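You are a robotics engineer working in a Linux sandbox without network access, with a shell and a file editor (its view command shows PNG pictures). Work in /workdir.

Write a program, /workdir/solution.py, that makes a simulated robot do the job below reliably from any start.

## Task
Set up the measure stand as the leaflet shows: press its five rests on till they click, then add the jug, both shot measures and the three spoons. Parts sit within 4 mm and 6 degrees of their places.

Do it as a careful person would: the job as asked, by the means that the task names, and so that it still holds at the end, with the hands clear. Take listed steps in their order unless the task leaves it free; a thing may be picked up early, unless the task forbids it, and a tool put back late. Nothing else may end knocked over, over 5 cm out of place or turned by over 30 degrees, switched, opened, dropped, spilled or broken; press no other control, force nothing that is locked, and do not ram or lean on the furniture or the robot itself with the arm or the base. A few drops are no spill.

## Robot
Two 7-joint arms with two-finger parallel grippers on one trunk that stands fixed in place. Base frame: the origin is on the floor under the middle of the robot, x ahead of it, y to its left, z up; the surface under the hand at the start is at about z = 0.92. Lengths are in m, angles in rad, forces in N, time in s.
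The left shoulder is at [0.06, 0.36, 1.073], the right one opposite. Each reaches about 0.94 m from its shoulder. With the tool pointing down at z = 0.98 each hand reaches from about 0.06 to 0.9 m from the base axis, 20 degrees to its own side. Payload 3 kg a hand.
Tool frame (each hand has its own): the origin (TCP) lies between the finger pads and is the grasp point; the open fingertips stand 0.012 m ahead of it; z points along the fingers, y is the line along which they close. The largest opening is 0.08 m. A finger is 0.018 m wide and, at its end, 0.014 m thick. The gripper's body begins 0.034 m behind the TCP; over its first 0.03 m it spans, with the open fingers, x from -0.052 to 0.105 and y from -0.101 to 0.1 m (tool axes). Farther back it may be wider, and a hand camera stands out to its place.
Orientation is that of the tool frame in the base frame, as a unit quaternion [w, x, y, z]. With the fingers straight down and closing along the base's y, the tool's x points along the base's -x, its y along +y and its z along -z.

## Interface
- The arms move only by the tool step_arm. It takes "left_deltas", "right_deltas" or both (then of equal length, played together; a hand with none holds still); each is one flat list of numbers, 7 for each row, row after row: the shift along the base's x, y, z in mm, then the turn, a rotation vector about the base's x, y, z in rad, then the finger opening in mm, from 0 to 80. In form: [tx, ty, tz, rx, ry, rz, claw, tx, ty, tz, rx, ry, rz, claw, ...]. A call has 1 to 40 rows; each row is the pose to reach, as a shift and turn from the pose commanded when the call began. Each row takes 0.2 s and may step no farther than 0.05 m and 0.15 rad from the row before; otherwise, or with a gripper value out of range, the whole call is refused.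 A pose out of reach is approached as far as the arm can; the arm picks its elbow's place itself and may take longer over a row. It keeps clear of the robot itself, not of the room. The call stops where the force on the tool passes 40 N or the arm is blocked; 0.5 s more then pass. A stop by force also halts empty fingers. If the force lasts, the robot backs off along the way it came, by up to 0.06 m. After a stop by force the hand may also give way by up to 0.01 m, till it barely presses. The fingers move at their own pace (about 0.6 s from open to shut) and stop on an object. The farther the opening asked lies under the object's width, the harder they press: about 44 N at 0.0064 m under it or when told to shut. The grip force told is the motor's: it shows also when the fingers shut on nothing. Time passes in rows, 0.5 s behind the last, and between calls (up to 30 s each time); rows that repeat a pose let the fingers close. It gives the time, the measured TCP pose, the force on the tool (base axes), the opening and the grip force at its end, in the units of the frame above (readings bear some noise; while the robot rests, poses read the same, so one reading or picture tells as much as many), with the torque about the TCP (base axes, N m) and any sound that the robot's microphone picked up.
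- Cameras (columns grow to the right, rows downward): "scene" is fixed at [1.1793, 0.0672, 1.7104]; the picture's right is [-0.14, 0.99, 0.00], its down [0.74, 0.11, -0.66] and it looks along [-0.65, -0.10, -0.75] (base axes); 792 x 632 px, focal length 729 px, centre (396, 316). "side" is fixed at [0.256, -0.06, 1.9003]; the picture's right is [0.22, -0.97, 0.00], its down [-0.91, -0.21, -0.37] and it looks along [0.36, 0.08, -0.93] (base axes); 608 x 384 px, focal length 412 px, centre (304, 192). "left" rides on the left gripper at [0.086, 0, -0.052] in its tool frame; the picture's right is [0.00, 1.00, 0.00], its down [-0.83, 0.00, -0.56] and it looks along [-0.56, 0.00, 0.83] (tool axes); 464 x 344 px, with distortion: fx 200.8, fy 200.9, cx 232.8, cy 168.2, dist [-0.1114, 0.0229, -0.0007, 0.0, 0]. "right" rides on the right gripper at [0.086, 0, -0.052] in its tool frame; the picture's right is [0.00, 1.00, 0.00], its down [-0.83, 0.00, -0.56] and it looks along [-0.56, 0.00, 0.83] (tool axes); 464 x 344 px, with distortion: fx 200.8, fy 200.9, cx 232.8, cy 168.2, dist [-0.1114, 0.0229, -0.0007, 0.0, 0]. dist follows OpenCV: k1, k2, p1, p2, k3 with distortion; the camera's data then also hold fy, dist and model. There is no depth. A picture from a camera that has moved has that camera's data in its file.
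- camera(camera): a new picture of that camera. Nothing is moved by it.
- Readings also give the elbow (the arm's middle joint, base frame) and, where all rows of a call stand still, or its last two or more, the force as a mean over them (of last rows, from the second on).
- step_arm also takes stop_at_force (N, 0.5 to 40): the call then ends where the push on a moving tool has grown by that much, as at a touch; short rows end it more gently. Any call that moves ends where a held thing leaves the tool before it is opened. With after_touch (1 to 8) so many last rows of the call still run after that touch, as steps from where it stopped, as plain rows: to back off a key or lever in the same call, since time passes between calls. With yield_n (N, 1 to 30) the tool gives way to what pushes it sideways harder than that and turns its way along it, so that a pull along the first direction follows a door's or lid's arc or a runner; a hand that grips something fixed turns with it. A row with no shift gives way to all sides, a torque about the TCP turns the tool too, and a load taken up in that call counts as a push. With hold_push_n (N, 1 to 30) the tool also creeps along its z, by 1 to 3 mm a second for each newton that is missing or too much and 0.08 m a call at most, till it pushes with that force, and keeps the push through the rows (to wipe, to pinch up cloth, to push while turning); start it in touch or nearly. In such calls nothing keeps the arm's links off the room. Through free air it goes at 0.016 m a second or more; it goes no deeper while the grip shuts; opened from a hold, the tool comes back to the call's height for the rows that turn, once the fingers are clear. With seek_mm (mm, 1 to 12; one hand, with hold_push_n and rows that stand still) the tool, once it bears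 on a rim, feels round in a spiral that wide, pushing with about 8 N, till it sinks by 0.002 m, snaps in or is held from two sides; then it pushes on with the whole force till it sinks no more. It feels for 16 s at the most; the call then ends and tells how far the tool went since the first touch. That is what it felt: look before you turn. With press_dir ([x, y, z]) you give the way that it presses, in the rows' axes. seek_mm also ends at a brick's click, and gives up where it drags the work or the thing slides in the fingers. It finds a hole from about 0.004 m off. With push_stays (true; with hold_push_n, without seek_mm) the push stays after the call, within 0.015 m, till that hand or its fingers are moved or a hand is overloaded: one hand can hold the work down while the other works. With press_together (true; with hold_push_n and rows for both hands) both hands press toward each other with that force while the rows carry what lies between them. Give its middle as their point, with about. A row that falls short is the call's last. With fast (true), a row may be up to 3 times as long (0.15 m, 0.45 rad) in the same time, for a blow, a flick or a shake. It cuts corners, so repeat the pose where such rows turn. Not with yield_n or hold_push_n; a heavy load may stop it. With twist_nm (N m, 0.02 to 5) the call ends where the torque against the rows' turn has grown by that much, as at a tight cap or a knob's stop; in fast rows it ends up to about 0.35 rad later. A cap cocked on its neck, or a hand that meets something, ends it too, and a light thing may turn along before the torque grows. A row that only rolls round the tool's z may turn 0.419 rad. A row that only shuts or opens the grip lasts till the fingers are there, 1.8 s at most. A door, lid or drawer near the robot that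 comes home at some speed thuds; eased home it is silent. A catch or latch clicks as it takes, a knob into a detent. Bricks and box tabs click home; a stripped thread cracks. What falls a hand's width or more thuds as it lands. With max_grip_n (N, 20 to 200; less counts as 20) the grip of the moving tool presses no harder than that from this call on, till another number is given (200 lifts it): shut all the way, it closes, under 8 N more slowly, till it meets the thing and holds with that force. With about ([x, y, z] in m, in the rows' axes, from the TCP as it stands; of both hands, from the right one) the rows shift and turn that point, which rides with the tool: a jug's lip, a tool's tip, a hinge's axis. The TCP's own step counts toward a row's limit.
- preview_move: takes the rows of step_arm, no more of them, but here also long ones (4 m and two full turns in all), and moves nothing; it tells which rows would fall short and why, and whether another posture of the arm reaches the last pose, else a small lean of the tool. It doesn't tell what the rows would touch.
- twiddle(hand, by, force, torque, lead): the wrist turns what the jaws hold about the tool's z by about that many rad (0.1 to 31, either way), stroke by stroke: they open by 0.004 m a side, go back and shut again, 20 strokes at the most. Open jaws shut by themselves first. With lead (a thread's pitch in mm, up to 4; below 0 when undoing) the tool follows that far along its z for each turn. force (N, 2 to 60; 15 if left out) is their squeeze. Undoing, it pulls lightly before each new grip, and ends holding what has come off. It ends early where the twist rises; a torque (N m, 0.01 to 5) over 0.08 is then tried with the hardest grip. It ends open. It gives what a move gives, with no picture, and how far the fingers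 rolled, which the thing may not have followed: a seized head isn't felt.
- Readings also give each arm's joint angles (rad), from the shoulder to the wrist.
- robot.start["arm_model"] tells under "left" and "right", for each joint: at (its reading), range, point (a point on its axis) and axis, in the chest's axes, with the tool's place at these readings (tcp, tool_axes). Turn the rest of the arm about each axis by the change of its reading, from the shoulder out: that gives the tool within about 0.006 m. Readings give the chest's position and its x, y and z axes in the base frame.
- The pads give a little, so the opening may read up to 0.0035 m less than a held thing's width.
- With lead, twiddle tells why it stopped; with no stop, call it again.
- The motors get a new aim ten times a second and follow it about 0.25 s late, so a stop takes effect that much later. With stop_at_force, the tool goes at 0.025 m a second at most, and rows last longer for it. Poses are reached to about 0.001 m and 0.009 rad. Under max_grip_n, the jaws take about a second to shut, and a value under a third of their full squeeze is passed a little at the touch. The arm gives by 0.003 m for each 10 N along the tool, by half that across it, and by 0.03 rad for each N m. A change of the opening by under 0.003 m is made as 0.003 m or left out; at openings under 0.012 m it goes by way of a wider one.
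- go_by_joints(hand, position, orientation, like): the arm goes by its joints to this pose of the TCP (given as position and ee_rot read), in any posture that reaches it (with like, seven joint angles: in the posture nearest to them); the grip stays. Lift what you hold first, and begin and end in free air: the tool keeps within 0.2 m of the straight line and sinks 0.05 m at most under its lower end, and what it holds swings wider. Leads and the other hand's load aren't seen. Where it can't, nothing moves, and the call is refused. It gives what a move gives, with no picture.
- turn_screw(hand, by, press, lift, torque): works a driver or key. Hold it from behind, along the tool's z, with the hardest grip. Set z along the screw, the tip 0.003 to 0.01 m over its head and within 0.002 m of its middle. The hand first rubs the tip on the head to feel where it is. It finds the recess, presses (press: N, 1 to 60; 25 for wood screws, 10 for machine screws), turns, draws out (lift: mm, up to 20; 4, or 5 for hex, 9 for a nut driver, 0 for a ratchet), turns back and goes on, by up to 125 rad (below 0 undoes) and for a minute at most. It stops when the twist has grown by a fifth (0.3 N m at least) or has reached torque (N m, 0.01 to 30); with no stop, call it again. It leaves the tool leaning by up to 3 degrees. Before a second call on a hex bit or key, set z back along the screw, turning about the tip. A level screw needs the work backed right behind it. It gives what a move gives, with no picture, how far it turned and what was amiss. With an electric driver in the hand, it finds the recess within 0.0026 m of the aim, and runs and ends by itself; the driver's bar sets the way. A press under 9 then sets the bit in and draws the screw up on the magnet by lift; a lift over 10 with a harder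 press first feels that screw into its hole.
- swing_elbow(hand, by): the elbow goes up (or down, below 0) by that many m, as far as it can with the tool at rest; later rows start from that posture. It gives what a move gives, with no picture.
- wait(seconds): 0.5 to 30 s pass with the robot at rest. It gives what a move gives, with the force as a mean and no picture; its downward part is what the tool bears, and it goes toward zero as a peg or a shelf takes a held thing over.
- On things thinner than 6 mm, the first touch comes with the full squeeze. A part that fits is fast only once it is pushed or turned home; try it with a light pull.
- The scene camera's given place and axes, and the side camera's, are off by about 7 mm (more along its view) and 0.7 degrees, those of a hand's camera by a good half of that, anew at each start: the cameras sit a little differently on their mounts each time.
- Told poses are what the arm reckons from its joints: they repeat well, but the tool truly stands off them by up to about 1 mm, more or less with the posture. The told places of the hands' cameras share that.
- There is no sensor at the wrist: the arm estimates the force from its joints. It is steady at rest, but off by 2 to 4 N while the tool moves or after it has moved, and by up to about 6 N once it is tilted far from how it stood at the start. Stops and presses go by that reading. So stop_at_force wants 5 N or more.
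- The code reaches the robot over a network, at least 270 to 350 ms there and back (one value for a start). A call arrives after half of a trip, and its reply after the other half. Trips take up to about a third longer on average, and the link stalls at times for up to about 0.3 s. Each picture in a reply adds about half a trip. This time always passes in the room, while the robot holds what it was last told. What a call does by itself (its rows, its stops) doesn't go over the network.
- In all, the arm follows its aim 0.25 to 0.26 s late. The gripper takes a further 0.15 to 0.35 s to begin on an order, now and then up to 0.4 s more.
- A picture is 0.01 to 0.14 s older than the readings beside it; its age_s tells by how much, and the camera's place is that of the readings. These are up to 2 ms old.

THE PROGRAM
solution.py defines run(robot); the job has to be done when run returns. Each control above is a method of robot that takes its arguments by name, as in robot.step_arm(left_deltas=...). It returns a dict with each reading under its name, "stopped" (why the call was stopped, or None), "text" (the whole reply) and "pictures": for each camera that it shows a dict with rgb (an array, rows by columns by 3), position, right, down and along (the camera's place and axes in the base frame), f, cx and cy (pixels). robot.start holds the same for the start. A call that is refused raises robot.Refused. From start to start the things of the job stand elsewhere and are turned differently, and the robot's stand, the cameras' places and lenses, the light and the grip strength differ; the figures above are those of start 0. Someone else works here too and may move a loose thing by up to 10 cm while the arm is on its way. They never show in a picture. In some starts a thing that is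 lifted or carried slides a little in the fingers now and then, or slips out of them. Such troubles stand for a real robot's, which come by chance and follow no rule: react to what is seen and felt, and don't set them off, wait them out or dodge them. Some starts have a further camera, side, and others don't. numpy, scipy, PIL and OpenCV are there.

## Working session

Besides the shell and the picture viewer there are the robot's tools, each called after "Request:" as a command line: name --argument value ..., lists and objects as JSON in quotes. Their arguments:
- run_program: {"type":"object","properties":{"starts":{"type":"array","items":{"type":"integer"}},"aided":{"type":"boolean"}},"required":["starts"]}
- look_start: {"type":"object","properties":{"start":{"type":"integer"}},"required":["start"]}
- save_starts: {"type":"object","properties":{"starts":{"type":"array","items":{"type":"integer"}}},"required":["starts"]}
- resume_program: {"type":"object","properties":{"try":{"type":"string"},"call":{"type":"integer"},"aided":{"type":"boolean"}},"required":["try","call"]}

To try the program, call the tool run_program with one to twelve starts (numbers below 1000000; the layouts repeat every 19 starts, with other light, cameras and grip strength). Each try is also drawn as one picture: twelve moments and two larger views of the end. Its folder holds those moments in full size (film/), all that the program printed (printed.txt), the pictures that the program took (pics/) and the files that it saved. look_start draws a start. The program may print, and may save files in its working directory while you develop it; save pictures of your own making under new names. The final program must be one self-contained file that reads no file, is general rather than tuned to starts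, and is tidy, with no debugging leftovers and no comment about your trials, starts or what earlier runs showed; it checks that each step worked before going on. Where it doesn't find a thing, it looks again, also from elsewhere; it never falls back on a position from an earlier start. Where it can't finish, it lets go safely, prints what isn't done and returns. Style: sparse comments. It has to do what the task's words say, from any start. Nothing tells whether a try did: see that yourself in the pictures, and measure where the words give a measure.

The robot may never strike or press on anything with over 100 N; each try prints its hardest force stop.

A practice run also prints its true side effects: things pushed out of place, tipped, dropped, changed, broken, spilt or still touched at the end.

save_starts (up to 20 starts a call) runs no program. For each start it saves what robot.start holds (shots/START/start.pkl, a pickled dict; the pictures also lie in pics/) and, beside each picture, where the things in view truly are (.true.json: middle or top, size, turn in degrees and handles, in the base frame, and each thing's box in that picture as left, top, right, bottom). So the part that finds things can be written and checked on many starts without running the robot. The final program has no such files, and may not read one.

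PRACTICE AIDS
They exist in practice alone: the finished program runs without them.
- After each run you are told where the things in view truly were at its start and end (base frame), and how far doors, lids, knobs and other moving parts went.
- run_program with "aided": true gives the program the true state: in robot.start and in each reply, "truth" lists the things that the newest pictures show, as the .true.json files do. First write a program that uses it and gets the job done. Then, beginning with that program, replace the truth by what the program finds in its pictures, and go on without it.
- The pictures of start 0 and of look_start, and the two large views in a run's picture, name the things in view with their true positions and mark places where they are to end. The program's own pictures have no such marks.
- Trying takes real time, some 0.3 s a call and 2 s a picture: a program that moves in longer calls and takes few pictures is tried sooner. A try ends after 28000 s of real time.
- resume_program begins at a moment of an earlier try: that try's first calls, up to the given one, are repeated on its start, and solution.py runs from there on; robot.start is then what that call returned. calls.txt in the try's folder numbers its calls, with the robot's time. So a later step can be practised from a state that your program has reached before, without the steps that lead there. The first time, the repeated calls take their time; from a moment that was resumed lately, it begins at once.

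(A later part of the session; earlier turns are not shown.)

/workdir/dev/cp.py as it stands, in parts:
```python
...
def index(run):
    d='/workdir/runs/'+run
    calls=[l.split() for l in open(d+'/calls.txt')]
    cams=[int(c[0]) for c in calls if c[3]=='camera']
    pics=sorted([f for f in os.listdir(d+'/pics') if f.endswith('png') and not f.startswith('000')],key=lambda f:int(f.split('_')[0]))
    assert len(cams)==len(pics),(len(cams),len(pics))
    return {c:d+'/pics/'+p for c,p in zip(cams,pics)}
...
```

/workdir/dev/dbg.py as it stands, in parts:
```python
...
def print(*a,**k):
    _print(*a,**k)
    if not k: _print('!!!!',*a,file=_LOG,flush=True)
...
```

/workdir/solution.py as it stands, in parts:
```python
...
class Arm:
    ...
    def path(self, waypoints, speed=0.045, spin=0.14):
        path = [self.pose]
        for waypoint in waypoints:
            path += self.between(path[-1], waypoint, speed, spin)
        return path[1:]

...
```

```bash
cd /workdir && cmp solution.py dev/final_028.py && echo same && ls runs/028_start160 runs/028_start160/film
cat > dev/chk.py <<'E'
import numpy as np
# order: stand, jug, double, single, tbsp, tsp, bar, forkA, forkB, large, small, HR ; each x y z(mm) yaw
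EXP=dict(jug=(16,128,988),double=(40,25,972),single=(-8,-12,947),tbsp=(37.3,-100,954),tsp=(-9.8,-100,957),bar=(-52,-1,963),fa=(-52,90,953),fb=(-52,-60,953),large=(37.3,-135,943),small=(-9.8,-135,945),hr=(14,-75,951))
def check(name,txt):
    a=np.array(txt.split(),float).reshape(-1,4); st,P=a[0],a[1:]
    if P[6,1]<P[7,1]: P[[6,7]]=P[[7,6]]
    E=np.array(list(EXP.values()))
    best=None
    for yaw in st[3]+90+np.arange(-.5,.51,.1):   # the told turn is rounded to a degree
        c,s=np.cos(np.radians(yaw)),np.sin(np.radians(yaw))
        d=np.c_[(P[:,:2]-st[:2])@np.array([[c,-s],[s,c]]),P[:,2]]-E
        n=np.linalg.norm(d,axis=1)
        if best is None or (n**2).sum()<(best**2).sum(): best=n
    K=list(EXP); ang={}
    for k,per in (('jug',360),('tbsp',360),('tsp',360),('bar',360),('fa',180),('fb',180),('hr',180)):
        ang[k]=abs((P[K.index(k),3]-st[3]+per/2)%per-per/2)
    print(name,'worst %.1f mm (%s), %.0f deg (%s)'%(best.max(),K[best.argmax()],max(ang.values()),max(ang,key=ang.get)))
E
cat > /tmp/c28.py <<'E'
import sys; sys.path.insert(0,'/workdir/dev')
from chk import check
R={157:"637 4 931 -90 653 133 988 -90 677 29 972 0 629 -8 947 0 676 -95 954 -89 629 -97 957 -89 585 3 963 -90 585 94 953 -90 585 -56 953 90 675 -131 943 0 628 -131 945 0 651 -71 951 91",
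158:"736 53 931 -90 753 181 988 -90 775 77 972 0 728 42 947 0 774 -47 954 -89 727 -47 957 -90 684 53 963 -90 683 -7 953 -90 684 143 953 90 772 -82 943 0 725 -82 945 0 749 -22 951 -90",
159:"636 -148 931 -90 652 -20 988 -90 677 -124 972 0 627 -160 947 0 675 -248 954 -88 627 -248 957 -89 585 -150 963 -90 585 -208 953 -89 584 -58 953 -90 674 -283 943 0 627 -283 945 0 650 -223 951 90",
160:"737 51 931 -90 752 179 988 -90 776 76 972 0 729 40 947 0 775 -49 954 -89 728 -50 957 -90 685 51 963 -90 684 -9 953 -89 685 141 953 90 773 -84 943 0 726 -84 945 0 750 -24 951 -90",
161:"632 -156 931 -91 652 -29 988 -91 672 -133 972 0 623 -168 947 0 668 -254 954 -92 621 -254 957 -92 579 -155 963 -91 578 -214 953 89 582 -64 953 -91 666 -292 943 0 619 -290 945 0 644 -231 951 -92",
162:"635 -97 931 -90 652 31 988 -90 675 -72 972 0 628 -109 947 0 672 -197 954 -88 624 -197 957 -90 584 -100 963 -90 583 -157 953 90 583 -7 953 -90 671 -232 943 0 624 -232 945 0 648 -172 951 -90",
163:"740 -98 931 -90 755 29 988 -89 779 -73 972 0 732 -109 947 0 779 -196 954 -88 731 -197 957 -90 688 -100 963 -89 687 -8 953 -90 688 -158 953 92 778 -232 943 0 731 -233 945 0 754 -173 951 -90",
164:"686 -49 931 -90 703 79 988 -90 727 -25 972 0 678 -61 947 0 723 -147 954 -88 677 -149 957 -89 635 -50 963 -90 634 -109 953 -90 633 41 953 -90 724 -184 943 0 677 -184 945 0 700 -124 951 -90",
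165:"687 -47 931 -90 703 82 988 -90 727 -21 972 0 679 -57 947 0 725 -146 954 -88 678 -146 957 -90 636 -50 963 -90 635 43 953 -90 635 -107 953 -89 724 -182 943 0 677 -182 945 0 700 -122 951 -90",
166:"636 52 931 -90 651 181 988 -90 677 78 972 0 629 41 947 0 675 -48 954 -89 627 -49 957 -89 584 51 963 -90 584 -8 953 -90 584 142 953 90 673 -83 943 0 626 -83 945 0 650 -23 951 -90",
167:"685 -96 931 -90 702 32 988 -90 724 -71 972 0 678 -108 947 0 723 -196 954 -89 674 -196 957 -90 633 -96 963 -90 633 -6 953 -90 633 -156 953 -90 722 -231 943 0 675 -231 945 0 698 -171 951 90",
168:"686 2 931 -90 703 130 988 -90 726 28 972 0 678 -10 947 0 724 -99 954 -89 677 -97 957 -90 634 2 963 -90 634 92 953 -90 634 -58 953 -90 723 -133 943 0 676 -133 945 0 699 -73 951 -90"}
for k,v in R.items(): check(k,v)
E
python3 /tmp/c28.py; grep -n -i "stop" runs/028_start166/calls.txt | grep -v stop_at_force | head
```

```text
same
runs/028_start160:
calls.txt
film
film.png
pics
printed.txt
solution.py

runs/028_start160/film:
00_0s.png
01_39s.png
02_82s.png
03_155s.png
04_221s.png
05_311s.png
06_428s.png
07_590s.png
08_814s.png
09_952s.png
10_1116s.png
11_1302s.png
157 worst 1.6 mm (tsp), 1 deg (tbsp)
158 worst 1.4 mm (double), 1 deg (tbsp)
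159 worst 1.7 mm (double), 2 deg (tbsp)
160 worst 1.4 mm (tsp), 1 deg (tbsp)
161 worst 3.1 mm (tbsp), 1 deg (tbsp)
162 worst 2.5 mm (bar), 2 deg (tbsp)
163 worst 1.9 mm (tbsp), 2 deg (tbsp)
164 worst 2.0 mm (tbsp), 2 deg (tbsp)
165 worst 2.2 mm (bar), 2 deg (tbsp)
166 worst 1.4 mm (single), 1 deg (tbsp)
167 worst 1.1 mm (double), 1 deg (tbsp)
168 worst 1.4 mm (tsp), 1 deg (tbsp)
```

View /workdir/runs/028_start168/film.png

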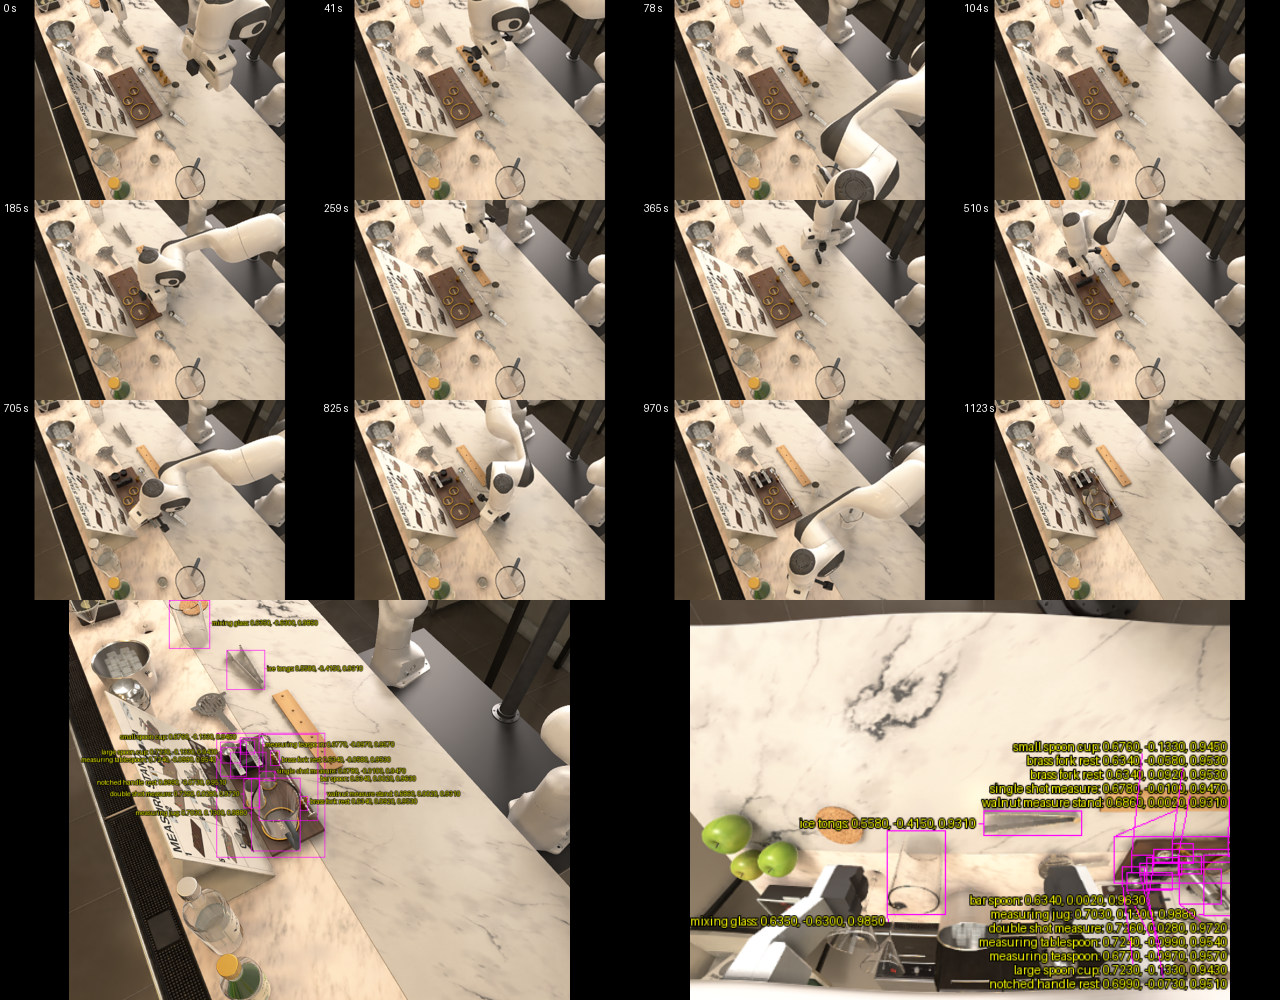

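```bash
cd /workdir; echo ---; head -c 600 runs/028_start166/calls.txt; echo; echo ---; grep -n -i "40 N\|force on\|blocked\|stopped" runs/028_start166/calls.txt | cut -c1-260 | head -12; echo ---; for s in 157 158 159 160 161 162 163 164 165 166 167 168; do echo -n "$s: "; grep -c -i "click\|snap" runs/028_start$s/calls.txt; done; cat dev/cp.py
```

```text
---
1 3.0 s step_arm
2 4.4 s step_arm
3 4.7 s camera
4 8.4 s step_arm
5 8.7 s camera
6 12.2 s step_arm
7 12.5 s camera
8 16.1 s step_arm
9 16.4 s camera
10 20.3 s step_arm
11 20.6 s camera
12 21.9 s step_arm
13 24.3 s step_arm
14 24.6 s camera
15 27.6 s step_arm
16 32.4 s step_arm
17 33.9 s step_arm
18 39.5 s step_arm
19 40.5 s step_arm
20 40.8 s camera
21 44.5 s step_arm
22 44.8 s camera
23 48.3 s step_arm
24 48.6 s camera
25 52.2 s step_arm
26 52.5 s camera
27 56.4 s step_arm
28 56.7 s camera
29 58.0 s step_arm
30 60.5 s step_arm
31 60.8 s camera
32 65.0 s step_arm
33 65.2 s camera
34 67.8 s ste
---
---
157: 0
158: 0
159: 0
160: 0
161: 0
162: 0
163: 0
164: 0
165: 0
166: 0
167: 0
168: 0
"""Montage of a clean run's pictures by call number: cp.py RUN c1,c2,..."""
import sys,os,cv2,numpy as np,json
def index(run):
    d='/workdir/runs/'+run
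    calls=[l.split() for l in open(d+'/calls.txt')]
    cams=[int(c[0]) for c in calls if c[3]=='camera']
    pics=sorted([f for f in os.listdir(d+'/pics') if f.endswith('png') and not f.startswith('000')],key=lambda f:int(f.split('_')[0]))
    assert len(cams)==len(pics),(len(cams),len(pics))
    return {c:d+'/pics/'+p for c,p in zip(cams,pics)}
if __name__=='__main__':
    ix=index(sys.argv[1]); ims=[]
    for c in map(int,sys.argv[2].split(',')):
        im=cv2.imread(ix[c]); cv2.putText(im,str(c),(5,20),0,0.6,(0,0,255),2); ims.append(im)
    while len(ims)%3: ims.append(ims[0]*0)
    cv2.imwrite('/workdir/v/a.png',np.vstack([np.hstack(ims[i:i+3]) for i in range(0,len(ims),3)]))
```

Request:
run_program --starts '[169,170,171,172,173,174,175]'

```text
start 169: the program ran to its end; ended at 1124 s after 661 calls; force stops 0; side effects: none; picture: runs/029_start169/film.png
truly, at the start (base frame, m): walnut measure stand middle [0.636, -0.098, 0.931], turned -90.0 degrees; measuring jug middle [0.478, 0.358, 0.974], turned 47.0 degrees; double shot measure middle [0.457, 0.001, 0.958], turned -93.0 degrees; single shot measure middle [0.67, 0.211, 0.933], turned -176.0 degrees; measuring tablespoon middle [0.603, 0.141, 0.925], turned -85.0 degrees; measuring teaspoon middle [0.447, 0.131, 0.923], turned -68.0 degrees; bar spoon middle [0.54, -0.111, 0.932], turned -95.0 degrees; brass fork rest middle [0.479, -0.058, 0.928], turned 61.0 degrees; brass fork rest middle [0.44, -0.118, 0.936], turned -122.0 degrees; large spoon cup middle [0.46, -0.193, 0.937], turned -90.0 degrees; small spoon cup middle [0.459, -0.253, 0.939], turned -90.0 degrees; notched handle rest middle [0.483, -0.322, 0.935], turned 55.0 degrees; vodka bottle cap middle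 [0.862, 0.175, 1.196], turned -82.0 degrees; apple liqueur bottle cap middle [0.856, 0.295, 1.161], turned -94.0 degrees; vodka bottle middle [0.862, 0.175, 1.061], turned -82.0 degrees; apple liqueur bottle middle [0.856, 0.295, 1.044], turned -94.0 degrees
truly, at the end (base frame, m): walnut measure stand middle [0.635, -0.098, 0.931], turned -90.0 degrees; measuring jug middle [0.65, 0.03, 0.988], turned -90.0 degrees; double shot measure middle [0.676, -0.073, 0.972], turned -7.0 degrees; single shot measure middle [0.628, -0.111, 0.947], turned -161.0 degrees; measuring tablespoon middle [0.673, -0.198, 0.954], turned -88.0 degrees; measuring teaspoon middle [0.626, -0.198, 0.957], turned -89.0 degrees; bar spoon middle [0.582, -0.101, 0.963], turned -90.0 degrees; brass fork rest middle [0.582, -0.009, 0.953], turned -89.0 degrees; brass fork rest middle [0.583, -0.159, 0.953], turned 91.0 degrees; large spoon cup middle [0.673, -0.233, 0.943], turned -164.0 degrees; small spoon cup middle [0.626, -0.234, 0.945], turned -159.0 degrees; notched handle rest middle [0.649, -0.173, 0.951], turned -89.0 degrees; ice tongs middle [0.508, -0.515, 0.931], turned -87.0 degrees; lemon half middle [0.535, 0.677, 0.932], turned 50.0 degrees; lemon half middle [0.565, 0.625, 0.932], turned -90.0 degrees; side plate middle [0.565, 0.66, 0.93], turned -90.0 degrees
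truly, parts that move: syrup pump slides from 0 (shut) to 20 (open) mm: -0 at the start, -0 to -0 on the way, -0 at the end
The stand is set up.

start 170: the program ran to its end; ended at 756 s after 481 calls; force stops 0; side effects: none; picture: runs/029_start170/film.png
truly, at the start (base frame, m): walnut measure stand middle [0.686, 0.052, 0.931], turned -90.0 degrees; measuring jug middle [0.649, 0.513, 0.974], turned 177.0 degrees; double shot measure middle [0.507, 0.17, 0.958], turned -80.0 degrees; single shot measure middle [0.764, 0.358, 0.933], turned 118.0 degrees; measuring tablespoon middle [0.634, 0.297, 0.925], turned -95.0 degrees; measuring teaspoon middle [0.552, 0.323, 0.923], turned -101.0 degrees; bar spoon middle [0.594, 0.028, 0.932], turned -91.0 degrees; brass fork rest middle [0.516, 0.085, 0.947], turned -92.0 degrees; brass fork rest middle [0.514, 0.041, 0.947], turned -92.0 degrees; large spoon cup middle [0.512, -0.014, 0.937], turned -92.0 degrees; small spoon cup middle [0.509, -0.074, 0.939], turned -92.0 degrees; notched handle rest middle [0.484, -0.135, 0.935], turned -178.0 degrees; narrow parts board middle [0.51, -0.049, 0.926], turned -92.0 degrees; vodka bottle cap middle [0.912, 0.325, 1.196], turned -82.0 degrees; apple liqueur bottle cap middle [0.906, 0.445, 1.161], turned -94.0 degrees; ice tongs middle [0.558, -0.365, 0.931], turned -87.0 degrees
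truly, at the end (base frame, m): walnut measure stand middle [0.686, 0.052, 0.931], turned -90.0 degrees; measuring jug middle [0.703, 0.18, 0.988], turned -90.0 degrees; double shot measure middle [0.727, 0.078, 0.972], turned -22.0 degrees; single shot measure middle [0.679, 0.041, 0.947], turned 117.0 degrees; measuring tablespoon middle [0.726, -0.048, 0.954], turned -89.0 degrees; measuring teaspoon middle [0.677, -0.048, 0.957], turned -89.0 degrees; bar spoon middle [0.633, 0.052, 0.963], turned -90.0 degrees; brass fork rest middle [0.635, -0.008, 0.953], turned -90.0 degrees; brass fork rest middle [0.634, 0.142, 0.953], turned -90.0 degrees; large spoon cup middle [0.724, -0.083, 0.943], turned -151.0 degrees; small spoon cup middle [0.677, -0.083, 0.945], turned -165.0 degrees; notched handle rest middle [0.7, -0.023, 0.951], turned -90.0 degrees; mixing glass middle [0.635, -0.58, 0.985], turned -90.0 degrees; ice tongs middle [0.558, -0.365, 0.931], turned -87.0 degrees
truly, parts that move: syrup pump slides from 0 (shut) to 20 (open) mm: -0 at the start, -0 to -0 on the way, -0 at the end
The stand is set up.

start 171: the program ran to its end; ended at 824 s after 488 calls; force stops 0; side effects: none; picture: runs/029_start171/film.png
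truly, at the start (base frame, m): walnut measure stand middle [0.736, -0.148, 0.931], turned -90.0 degrees; measuring jug middle [0.591, 0.293, 0.974], turned 142.0 degrees; double shot measure middle [0.568, -0.073, 0.958], turned -113.0 degrees; single shot measure middle [0.815, 0.148, 0.933], turned 16.0 degrees; measuring tablespoon middle [0.7, 0.096, 0.925], turned -81.0 degrees; measuring teaspoon middle [0.592, 0.125, 0.923], turned -103.0 degrees; bar spoon middle [0.624, -0.171, 0.932], turned -90.0 degrees; brass fork rest middle [0.566, -0.15, 0.947], turned -93.0 degrees; brass fork rest middle [0.564, -0.195, 0.947], turned -93.0 degrees; large spoon cup middle [0.561, -0.25, 0.937], turned -93.0 degrees; small spoon cup middle [0.558, -0.31, 0.939], turned -93.0 degrees; notched handle rest middle [0.584, -0.377, 0.935], turned -3.0 degrees; narrow parts board middle [0.56, -0.285, 0.926], turned -93.0 degrees; ice tongs middle [0.608, -0.565, 0.931], turned -87.0 degrees; cocktail strainer middle [0.744, -0.439, 0.927], turned -82.0 degrees
truly, at the end (base frame, m): walnut measure stand middle [0.736, -0.151, 0.931], turned -90.0 degrees; measuring jug middle [0.754, -0.023, 0.988], turned -90.0 degrees; double shot measure middle [0.776, -0.127, 0.972], turned -175.0 degrees; single shot measure middle [0.729, -0.162, 0.947], turned 31.0 degrees; measuring tablespoon middle [0.773, -0.249, 0.954], turned -89.0 degrees; measuring teaspoon middle [0.726, -0.25, 0.957], turned -91.0 degrees; bar spoon middle [0.684, -0.151, 0.963], turned -90.0 degrees; brass fork rest middle [0.684, -0.211, 0.953], turned -90.0 degrees; brass fork rest middle [0.685, -0.061, 0.953], turned -91.0 degrees; large spoon cup middle [0.773, -0.286, 0.943], turned -170.0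 degrees; small spoon cup middle [0.726, -0.286, 0.945], turned -137.0 degrees; notched handle rest middle [0.75, -0.226, 0.951], turned -90.0 degrees; ice tongs middle [0.608, -0.565, 0.931], turned -87.0 degrees; lemon half middle [0.635, 0.627, 0.932], turned 50.0 degrees; lemon half middle [0.665, 0.575, 0.932], turned -90.0 degrees; side plate middle [0.665, 0.61, 0.93], turned -90.0 degrees
truly, parts that move: syrup pump slides from 0 (shut) to 20 (open) mm: -0 at the start, -0 to -0 on the way, -0 at the end
The stand is set up.

start 172: the program ran to its end; ended at 1105 s after 644 calls; force stops 0; side effects: none; picture: runs/029_start172/film.png
truly, at the start (base frame, m): walnut measure stand middle [0.636, 0.002, 0.931], turned -90.0 degrees; measuring jug middle [0.56, 0.514, 0.974], turned 148.0 degrees; double shot measure middle [0.462, 0.092, 0.958], turned -78.0 degrees; single shot measure middle [0.688, 0.351, 0.933], turned 21.0 degrees; measuring tablespoon middle [0.571, 0.266, 0.925], turned -89.0 degrees; measuring teaspoon middle [0.485, 0.222, 0.923], turned -114.0 degrees; bar spoon middle [0.541, -0.037, 0.932], turned -88.0 degrees; brass fork rest middle [0.421, 0.03, 0.928], turned -174.0 degrees; brass fork rest middle [0.47, -0.004, 0.936], turned -179.0 degrees; large spoon cup middle [0.444, -0.065, 0.937], turned -65.0 degrees; small spoon cup middle [0.438, -0.18, 0.939], turned 40.0 degrees; notched handle rest middle [0.485, -0.288, 0.933], turned -82.0 degrees; shaker lid middle [0.835, -0.315, 1.07], turned -90.0 degrees; cocktail strainer middle [0.644, -0.288, 0.927], turned -82.0 degrees; narrow parts board middle [0.462, -0.125, 0.926], turned -90.0 degrees; measure stand leaflet middle [0.812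, 0.0, 1.053], turned -90.0 degrees
truly, at the end (base frame, m): walnut measure stand middle [0.636, 0.003, 0.931], turned -90.0 degrees; measuring jug middle [0.654, 0.13, 0.988], turned -91.0 degrees; double shot measure middle [0.676, 0.028, 0.972], turned 6.0 degrees; single shot measure middle [0.627, -0.008, 0.947], turned 11.0 degrees; measuring tablespoon middle [0.675, -0.097, 0.954], turned -89.0 degrees; measuring teaspoon middle [0.626, -0.095, 0.957], turned -90.0 degrees; bar spoon middle [0.584, 0.002, 0.963], turned -90.0 degrees; brass fork rest middle [0.585, 0.094, 0.953], turned 90.0 degrees; brass fork rest middle [0.584, -0.056, 0.953], turned 90.0 degrees; large spoon cup middle [0.673, -0.132, 0.943], turned -141.0 degrees; small spoon cup middle [0.626, -0.132, 0.945], turned -56.0 degrees; notched handle rest middle [0.649, -0.072, 0.951], turned -90.0 degrees; mixing glass middle [0.585, -0.63, 0.985], turned -90.0 degrees; ice tongs middle [0.508, -0.415, 0.931], turned -87.0 degrees; lemon half middle [0.565, 0.726, 0.932], turned -90.0 degrees; lemon half middle [0.535, 0.777, 0.932], turned 50.0 degrees
The stand is set up.

start 173: the program ran to its end; ended at 1316 s after 771 calls; force stops 0; side effects: none; picture: runs/029_start173/film.png
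truly, at the start (base frame, m): walnut measure stand middle [0.736, 0.002, 0.931], turned -90.0 degrees; measuring jug middle [0.649, 0.493, 0.974], turned -26.0 degrees; double shot measure middle [0.578, 0.123, 0.958], turned -85.0 degrees; single shot measure middle [0.709, 0.356, 0.933], turned 103.0 degrees; measuring tablespoon middle [0.673, 0.244, 0.925], turned -93.0 degrees; measuring teaspoon middle [0.598, 0.232, 0.923], turned -94.0 degrees; bar spoon middle [0.638, -0.01, 0.932], turned -93.0 degrees; brass fork rest middle [0.57, 0.056, 0.928], turned -110.0 degrees; brass fork rest middle [0.562, -0.035, 0.947], turned -90.0 degrees; large spoon cup middle [0.562, -0.09, 0.937], turned -90.0 degrees; small spoon cup middle [0.531, -0.147, 0.937], turned -79.0 degrees; notched handle rest middle [0.578, -0.227, 0.935], turned 26.0 degrees; narrow parts board middle [0.562, -0.125, 0.926], turned -90.0 degrees; vodka bottle cap middle [0.962, 0.275, 1.196], turned -82.0 degrees; apple liqueur bottle cap middle [0.956, 0.395, 1.161], turned -94.0 degrees; vodka bottle middle [0.962, 0.275, 1.061], turned -82.0 degrees
truly, at the end (base frame, m): walnut measure stand middle [0.736, 0.005, 0.931], turned -90.0 degrees; measuring jug middle [0.752, 0.133, 0.988], turned -89.0 degrees; double shot measure middle [0.775, 0.031, 0.972], turned -28.0 degrees; single shot measure middle [0.729, -0.006, 0.947], turned -17.0 degrees; measuring tablespoon middle [0.775, -0.094, 0.954], turned -89.0 degrees; measuring teaspoon middle [0.727, -0.094, 0.957], turned -89.0 degrees; bar spoon middle [0.684, 0.004, 0.963], turned -90.0 degrees; brass fork rest middle [0.684, 0.095, 0.953], turned 90.0 degrees; brass fork rest middle [0.684, -0.055, 0.953], turned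 -90.0 degrees; large spoon cup middle [0.773, -0.13, 0.943], turned -151.0 degrees; small spoon cup middle [0.726, -0.13, 0.945], turned -93.0 degrees; notched handle rest middle [0.749, -0.07, 0.951], turned -90.0 degrees; ice tongs middle [0.608, -0.415, 0.931], turned -87.0 degrees; mixing glass middle [0.685, -0.63, 0.985], turned -90.0 degrees
truly, parts that move: syrup pump slides from 0 (shut) to 20 (open) mm: -0 at the start, -0 to -0 on the way, -0 at the end
The fork rest: it slipped out of the fingers
The fork rest: it slipped out of the fingers
The stand is set up.

start 174: the program ran to its end; ended at 984 s after 604 calls; force stops 0; side effects: none; picture: runs/029_start174/film.png
truly, at the start (base frame, m): walnut measure stand middle [0.686, -0.148, 0.931], turned -90.0 degrees; measuring jug middle [0.555, 0.292, 0.974], turned 26.0 degrees; double shot measure middle [0.523, -0.061, 0.958], turned -87.0 degrees; single shot measure middle [0.809, 0.136, 0.933], turned -145.0 degrees; measuring tablespoon middle [0.7, 0.115, 0.925], turned -63.0 degrees; measuring teaspoon middle [0.549, 0.063, 0.923], turned -50.0 degrees; bar spoon middle [0.585, -0.204, 0.932], turned -95.0 degrees; brass fork rest middle [0.508, -0.153, 0.947], turned -92.0 degrees; brass fork rest middle [0.506, -0.198, 0.947], turned -92.0 degrees; large spoon cup middle [0.505, -0.253, 0.937], turned -92.0 degrees; small spoon cup middle [0.502, -0.313, 0.939], turned -92.0 degrees; notched handle rest middle [0.532, -0.41, 0.934], turned -2.0 degrees; narrow parts board middle [0.503, -0.288, 0.926], turned -92.0 degrees; ice tongs middle [0.558, -0.565, 0.931], turned -87.0 degrees; cocktail strainer middle [0.694, -0.438, 0.927], turned -82.0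 degrees; vodka bottle cap middle [0.912, 0.125, 1.196], turned -82.0 degrees
truly, at the end (base frame, m): walnut measure stand middle [0.687, -0.147, 0.931], turned -90.0 degrees; measuring jug middle [0.703, -0.018, 0.988], turned -90.0 degrees; double shot measure middle [0.728, -0.122, 0.972], turned -161.0 degrees; single shot measure middle [0.68, -0.158, 0.947], turned 167.0 degrees; measuring tablespoon middle [0.727, -0.246, 0.954], turned -89.0 degrees; measuring teaspoon middle [0.679, -0.246, 0.957], turned -89.0 degrees; bar spoon middle [0.635, -0.148, 0.963], turned -90.0 degrees; brass fork rest middle [0.635, -0.057, 0.953], turned -90.0 degrees; brass fork rest middle [0.636, -0.207, 0.953], turned -89.0 degrees; large spoon cup middle [0.725, -0.282, 0.943], turned -154.0 degrees; small spoon cup middle [0.678, -0.282, 0.945], turned -135.0 degrees; notched handle rest middle [0.701, -0.222, 0.951], turned -89.0 degrees; ice tongs middle [0.558, -0.565, 0.931], turned -87.0 degrees; narrow parts board middle [0.504, -0.289, 0.926], turned -92.0 degrees; mixing glass middle [0.635, -0.78, 0.985], turned -90.0 degrees
The stand is set up.

start 175: the program ran to its end; ended at 1058 s after 619 calls; force stops 0; side effects: none; picture: runs/029_start175/film.png
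truly, at the start (base frame, m): walnut measure stand middle [0.736, -0.048, 0.931], turned -90.0 degrees; measuring jug middle [0.683, 0.385, 0.974], turned -139.0 degrees; double shot measure middle [0.576, 0.057, 0.958], turned -83.0 degrees; single shot measure middle [0.796, 0.209, 0.933], turned 126.0 degrees; measuring tablespoon middle [0.662, 0.218, 0.925], turned -90.0 degrees; measuring teaspoon middle [0.56, 0.147, 0.923], turned -117.0 degrees; bar spoon middle [0.636, -0.059, 0.932], turned -89.0 degrees; brass fork rest middle [0.566, -0.059, 0.936], turned 163.0 degrees; brass fork rest middle [0.524, -0.245, 0.928], turned 179.0 degrees; large spoon cup middle [0.549, -0.114, 0.937], turned 144.0 degrees; small spoon cup middle [0.562, -0.2, 0.939], turned -90.0 degrees; notched handle rest middle [0.567, -0.292, 0.935], turned -72.0 degrees; narrow parts board middle [0.562, -0.175, 0.926], turned -90.0 degrees
truly, at the end (base frame, m): walnut measure stand middle [0.736, -0.048, 0.931], turned -90.0 degrees; measuring jug middle [0.751, 0.082, 0.988], turned -89.0 degrees; double shot measure middle [0.777, -0.022, 0.972], turned -156.0 degrees; single shot measure middle [0.729, -0.059, 0.947], turned 143.0 degrees; measuring tablespoon middle [0.776, -0.147, 0.954], turned -89.0 degrees; measuring teaspoon middle [0.728, -0.147, 0.957], turned -90.0 degrees; bar spoon middle [0.685, -0.048, 0.963], turned -90.0 degrees; brass fork rest middle [0.685, -0.108, 0.953], turned -90.0 degrees; brass fork rest middle [0.684, 0.042, 0.953], turned 90.0 degrees; large spoon cup middle [0.774, -0.182, 0.943], turned 50.0 degrees; small spoon cup middle [0.727, -0.183, 0.945], turned -148.0 degrees; notched handle rest middle [0.75, -0.123, 0.951],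 turned -90.0 degrees; ice tongs middle [0.608, -0.465, 0.931], turned -87.0 degrees; mixing glass middle [0.685, -0.68, 0.985], turned -90.0 degrees; lemon half middle [0.635, 0.727, 0.932], turned 50.0 degrees; lemon half middle [0.665, 0.675, 0.932], turned -90.0 degrees
truly, parts that move: syrup pump slides from 0 (shut) to 20 (open) mm: -0 at the start, -0 to -0 on the way, -0 at the end
The stand is set up.
```

```bash
cd /workdir && cat > /tmp/c29.py <<'E'
import sys; sys.path.insert(0,'/workdir/dev')
from chk import check
R={169:"635 -98 931 -90 650 30 988 -90 676 -73 972 0 628 -111 947 0 673 -198 954 -88 626 -198 957 -89 582 -101 963 -90 582 -9 953 -89 583 -159 953 91 673 -233 943 0 626 -234 945 0 649 -173 951 -89",
170:"686 52 931 -90 703 180 988 -90 727 78 972 0 679 41 947 0 726 -48 954 -89 677 -48 957 -89 633 52 963 -90 635 -8 953 -90 634 142 953 -90 724 -83 943 0 677 -83 945 0 700 -23 951 -90",
171:"736 -151 931 -90 754 -23 988 -90 776 -127 972 0 729 -162 947 0 773 -249 954 -89 726 -250 957 -91 684 -151 963 -90 684 -211 953 -90 685 -61 953 -91 773 -286 943 0 726 -286 945 0 750 -226 951 -90",
172:"636 3 931 -90 654 130 988 -91 676 28 972 0 627 -8 947 0 675 -97 954 -89 626 -95 957 -90 584 2 963 -90 585 94 953 90 584 -56 953 90 673 -132 943 0 626 -132 945 0 649 -72 951 -90",
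173:"736 5 931 -90 752 133 988 -89 775 31 972 0 729 -6 947 0 775 -94 954 -89 727 -94 957 -89 684 4 963 -90 684 95 953 90 684 -55 953 -90 773 -130 943 0 726 -130 945 0 749 -70 951 -90",
174:"687 -147 931 -90 703 -18 988 -90 728 -122 972 0 680 -158 947 0 727 -246 954 -89 679 -246 957 -89 635 -148 963 -90 635 -57 953 -90 636 -207 953 -89 725 -282 943 0 678 -282 945 0 701 -222 951 -89",
175:"736 -48 931 -90 751 82 988 -89 777 -22 972 0 729 -59 947 0 776 -147 954 -89 728 -147 957 -90 685 -48 963 -90 685 -108 953 -90 684 42 953 90 774 -182 943 0 727 -183 945 0 750 -123 951 -90"}
for k,v in R.items(): check(k,v)
E
python3 /tmp/c29.py; cmp solution.py dev/final_028.py && cmp solution.py runs/029_start175/solution.py && echo "solution.py is the file that was tried"
python3 - <<'E'
import glob,cv2,numpy as np
F=[sorted(glob.glob(d+'/film/*.png'))[-1] for d in sorted(glob.glob('/workdir/runs/02[89]_start*'))]
ims=[]
for f in F:
    im=cv2.resize(cv2.imread(f),(380,300),interpolation=cv2.INTER_AREA); cv2.putText(im,f.split('start')[1][:3],(5,22),0,0.7,(0,0,255),2); ims.append(im)
ims.append(ims[0]*0)
cv2.imwrite('/workdir/v/a.png',np.vstack([np.hstack(ims[i:i+5]) for i in range(0,20,5)]))
E
```

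```text
169 worst 1.9 mm (bar), 2 deg (tbsp)
170 worst 2.4 mm (tbsp), 1 deg (tbsp)
171 worst 2.2 mm (tbsp), 1 deg (tbsp)
172 worst 2.2 mm (tbsp), 1 deg (jug)
173 worst 1.8 mm (tbsp), 1 deg (jug)
174 worst 2.1 mm (tbsp), 1 deg (tbsp)
175 worst 1.9 mm (tbsp), 1 deg (jug)
solution.py is the file that was tried
```

View /workdir/v/a.png

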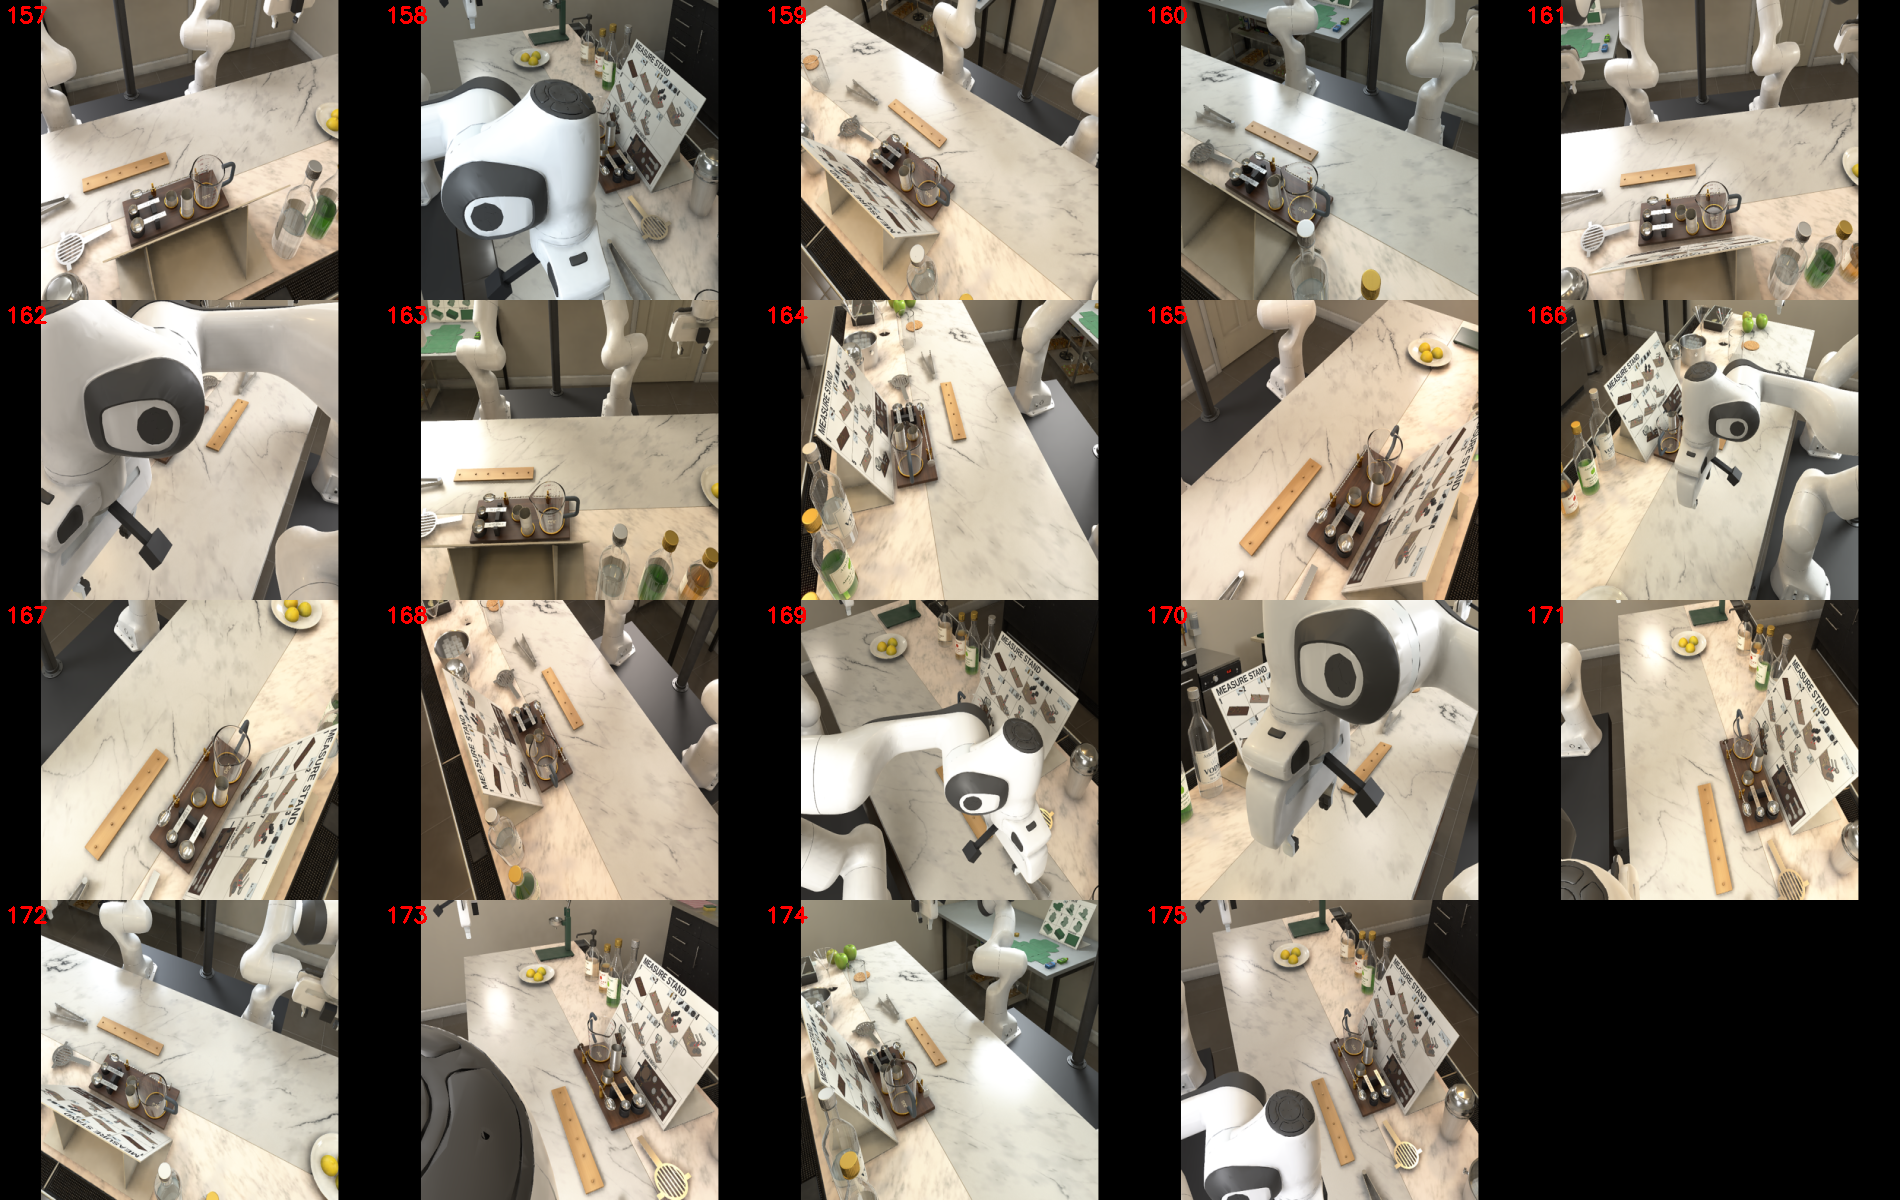

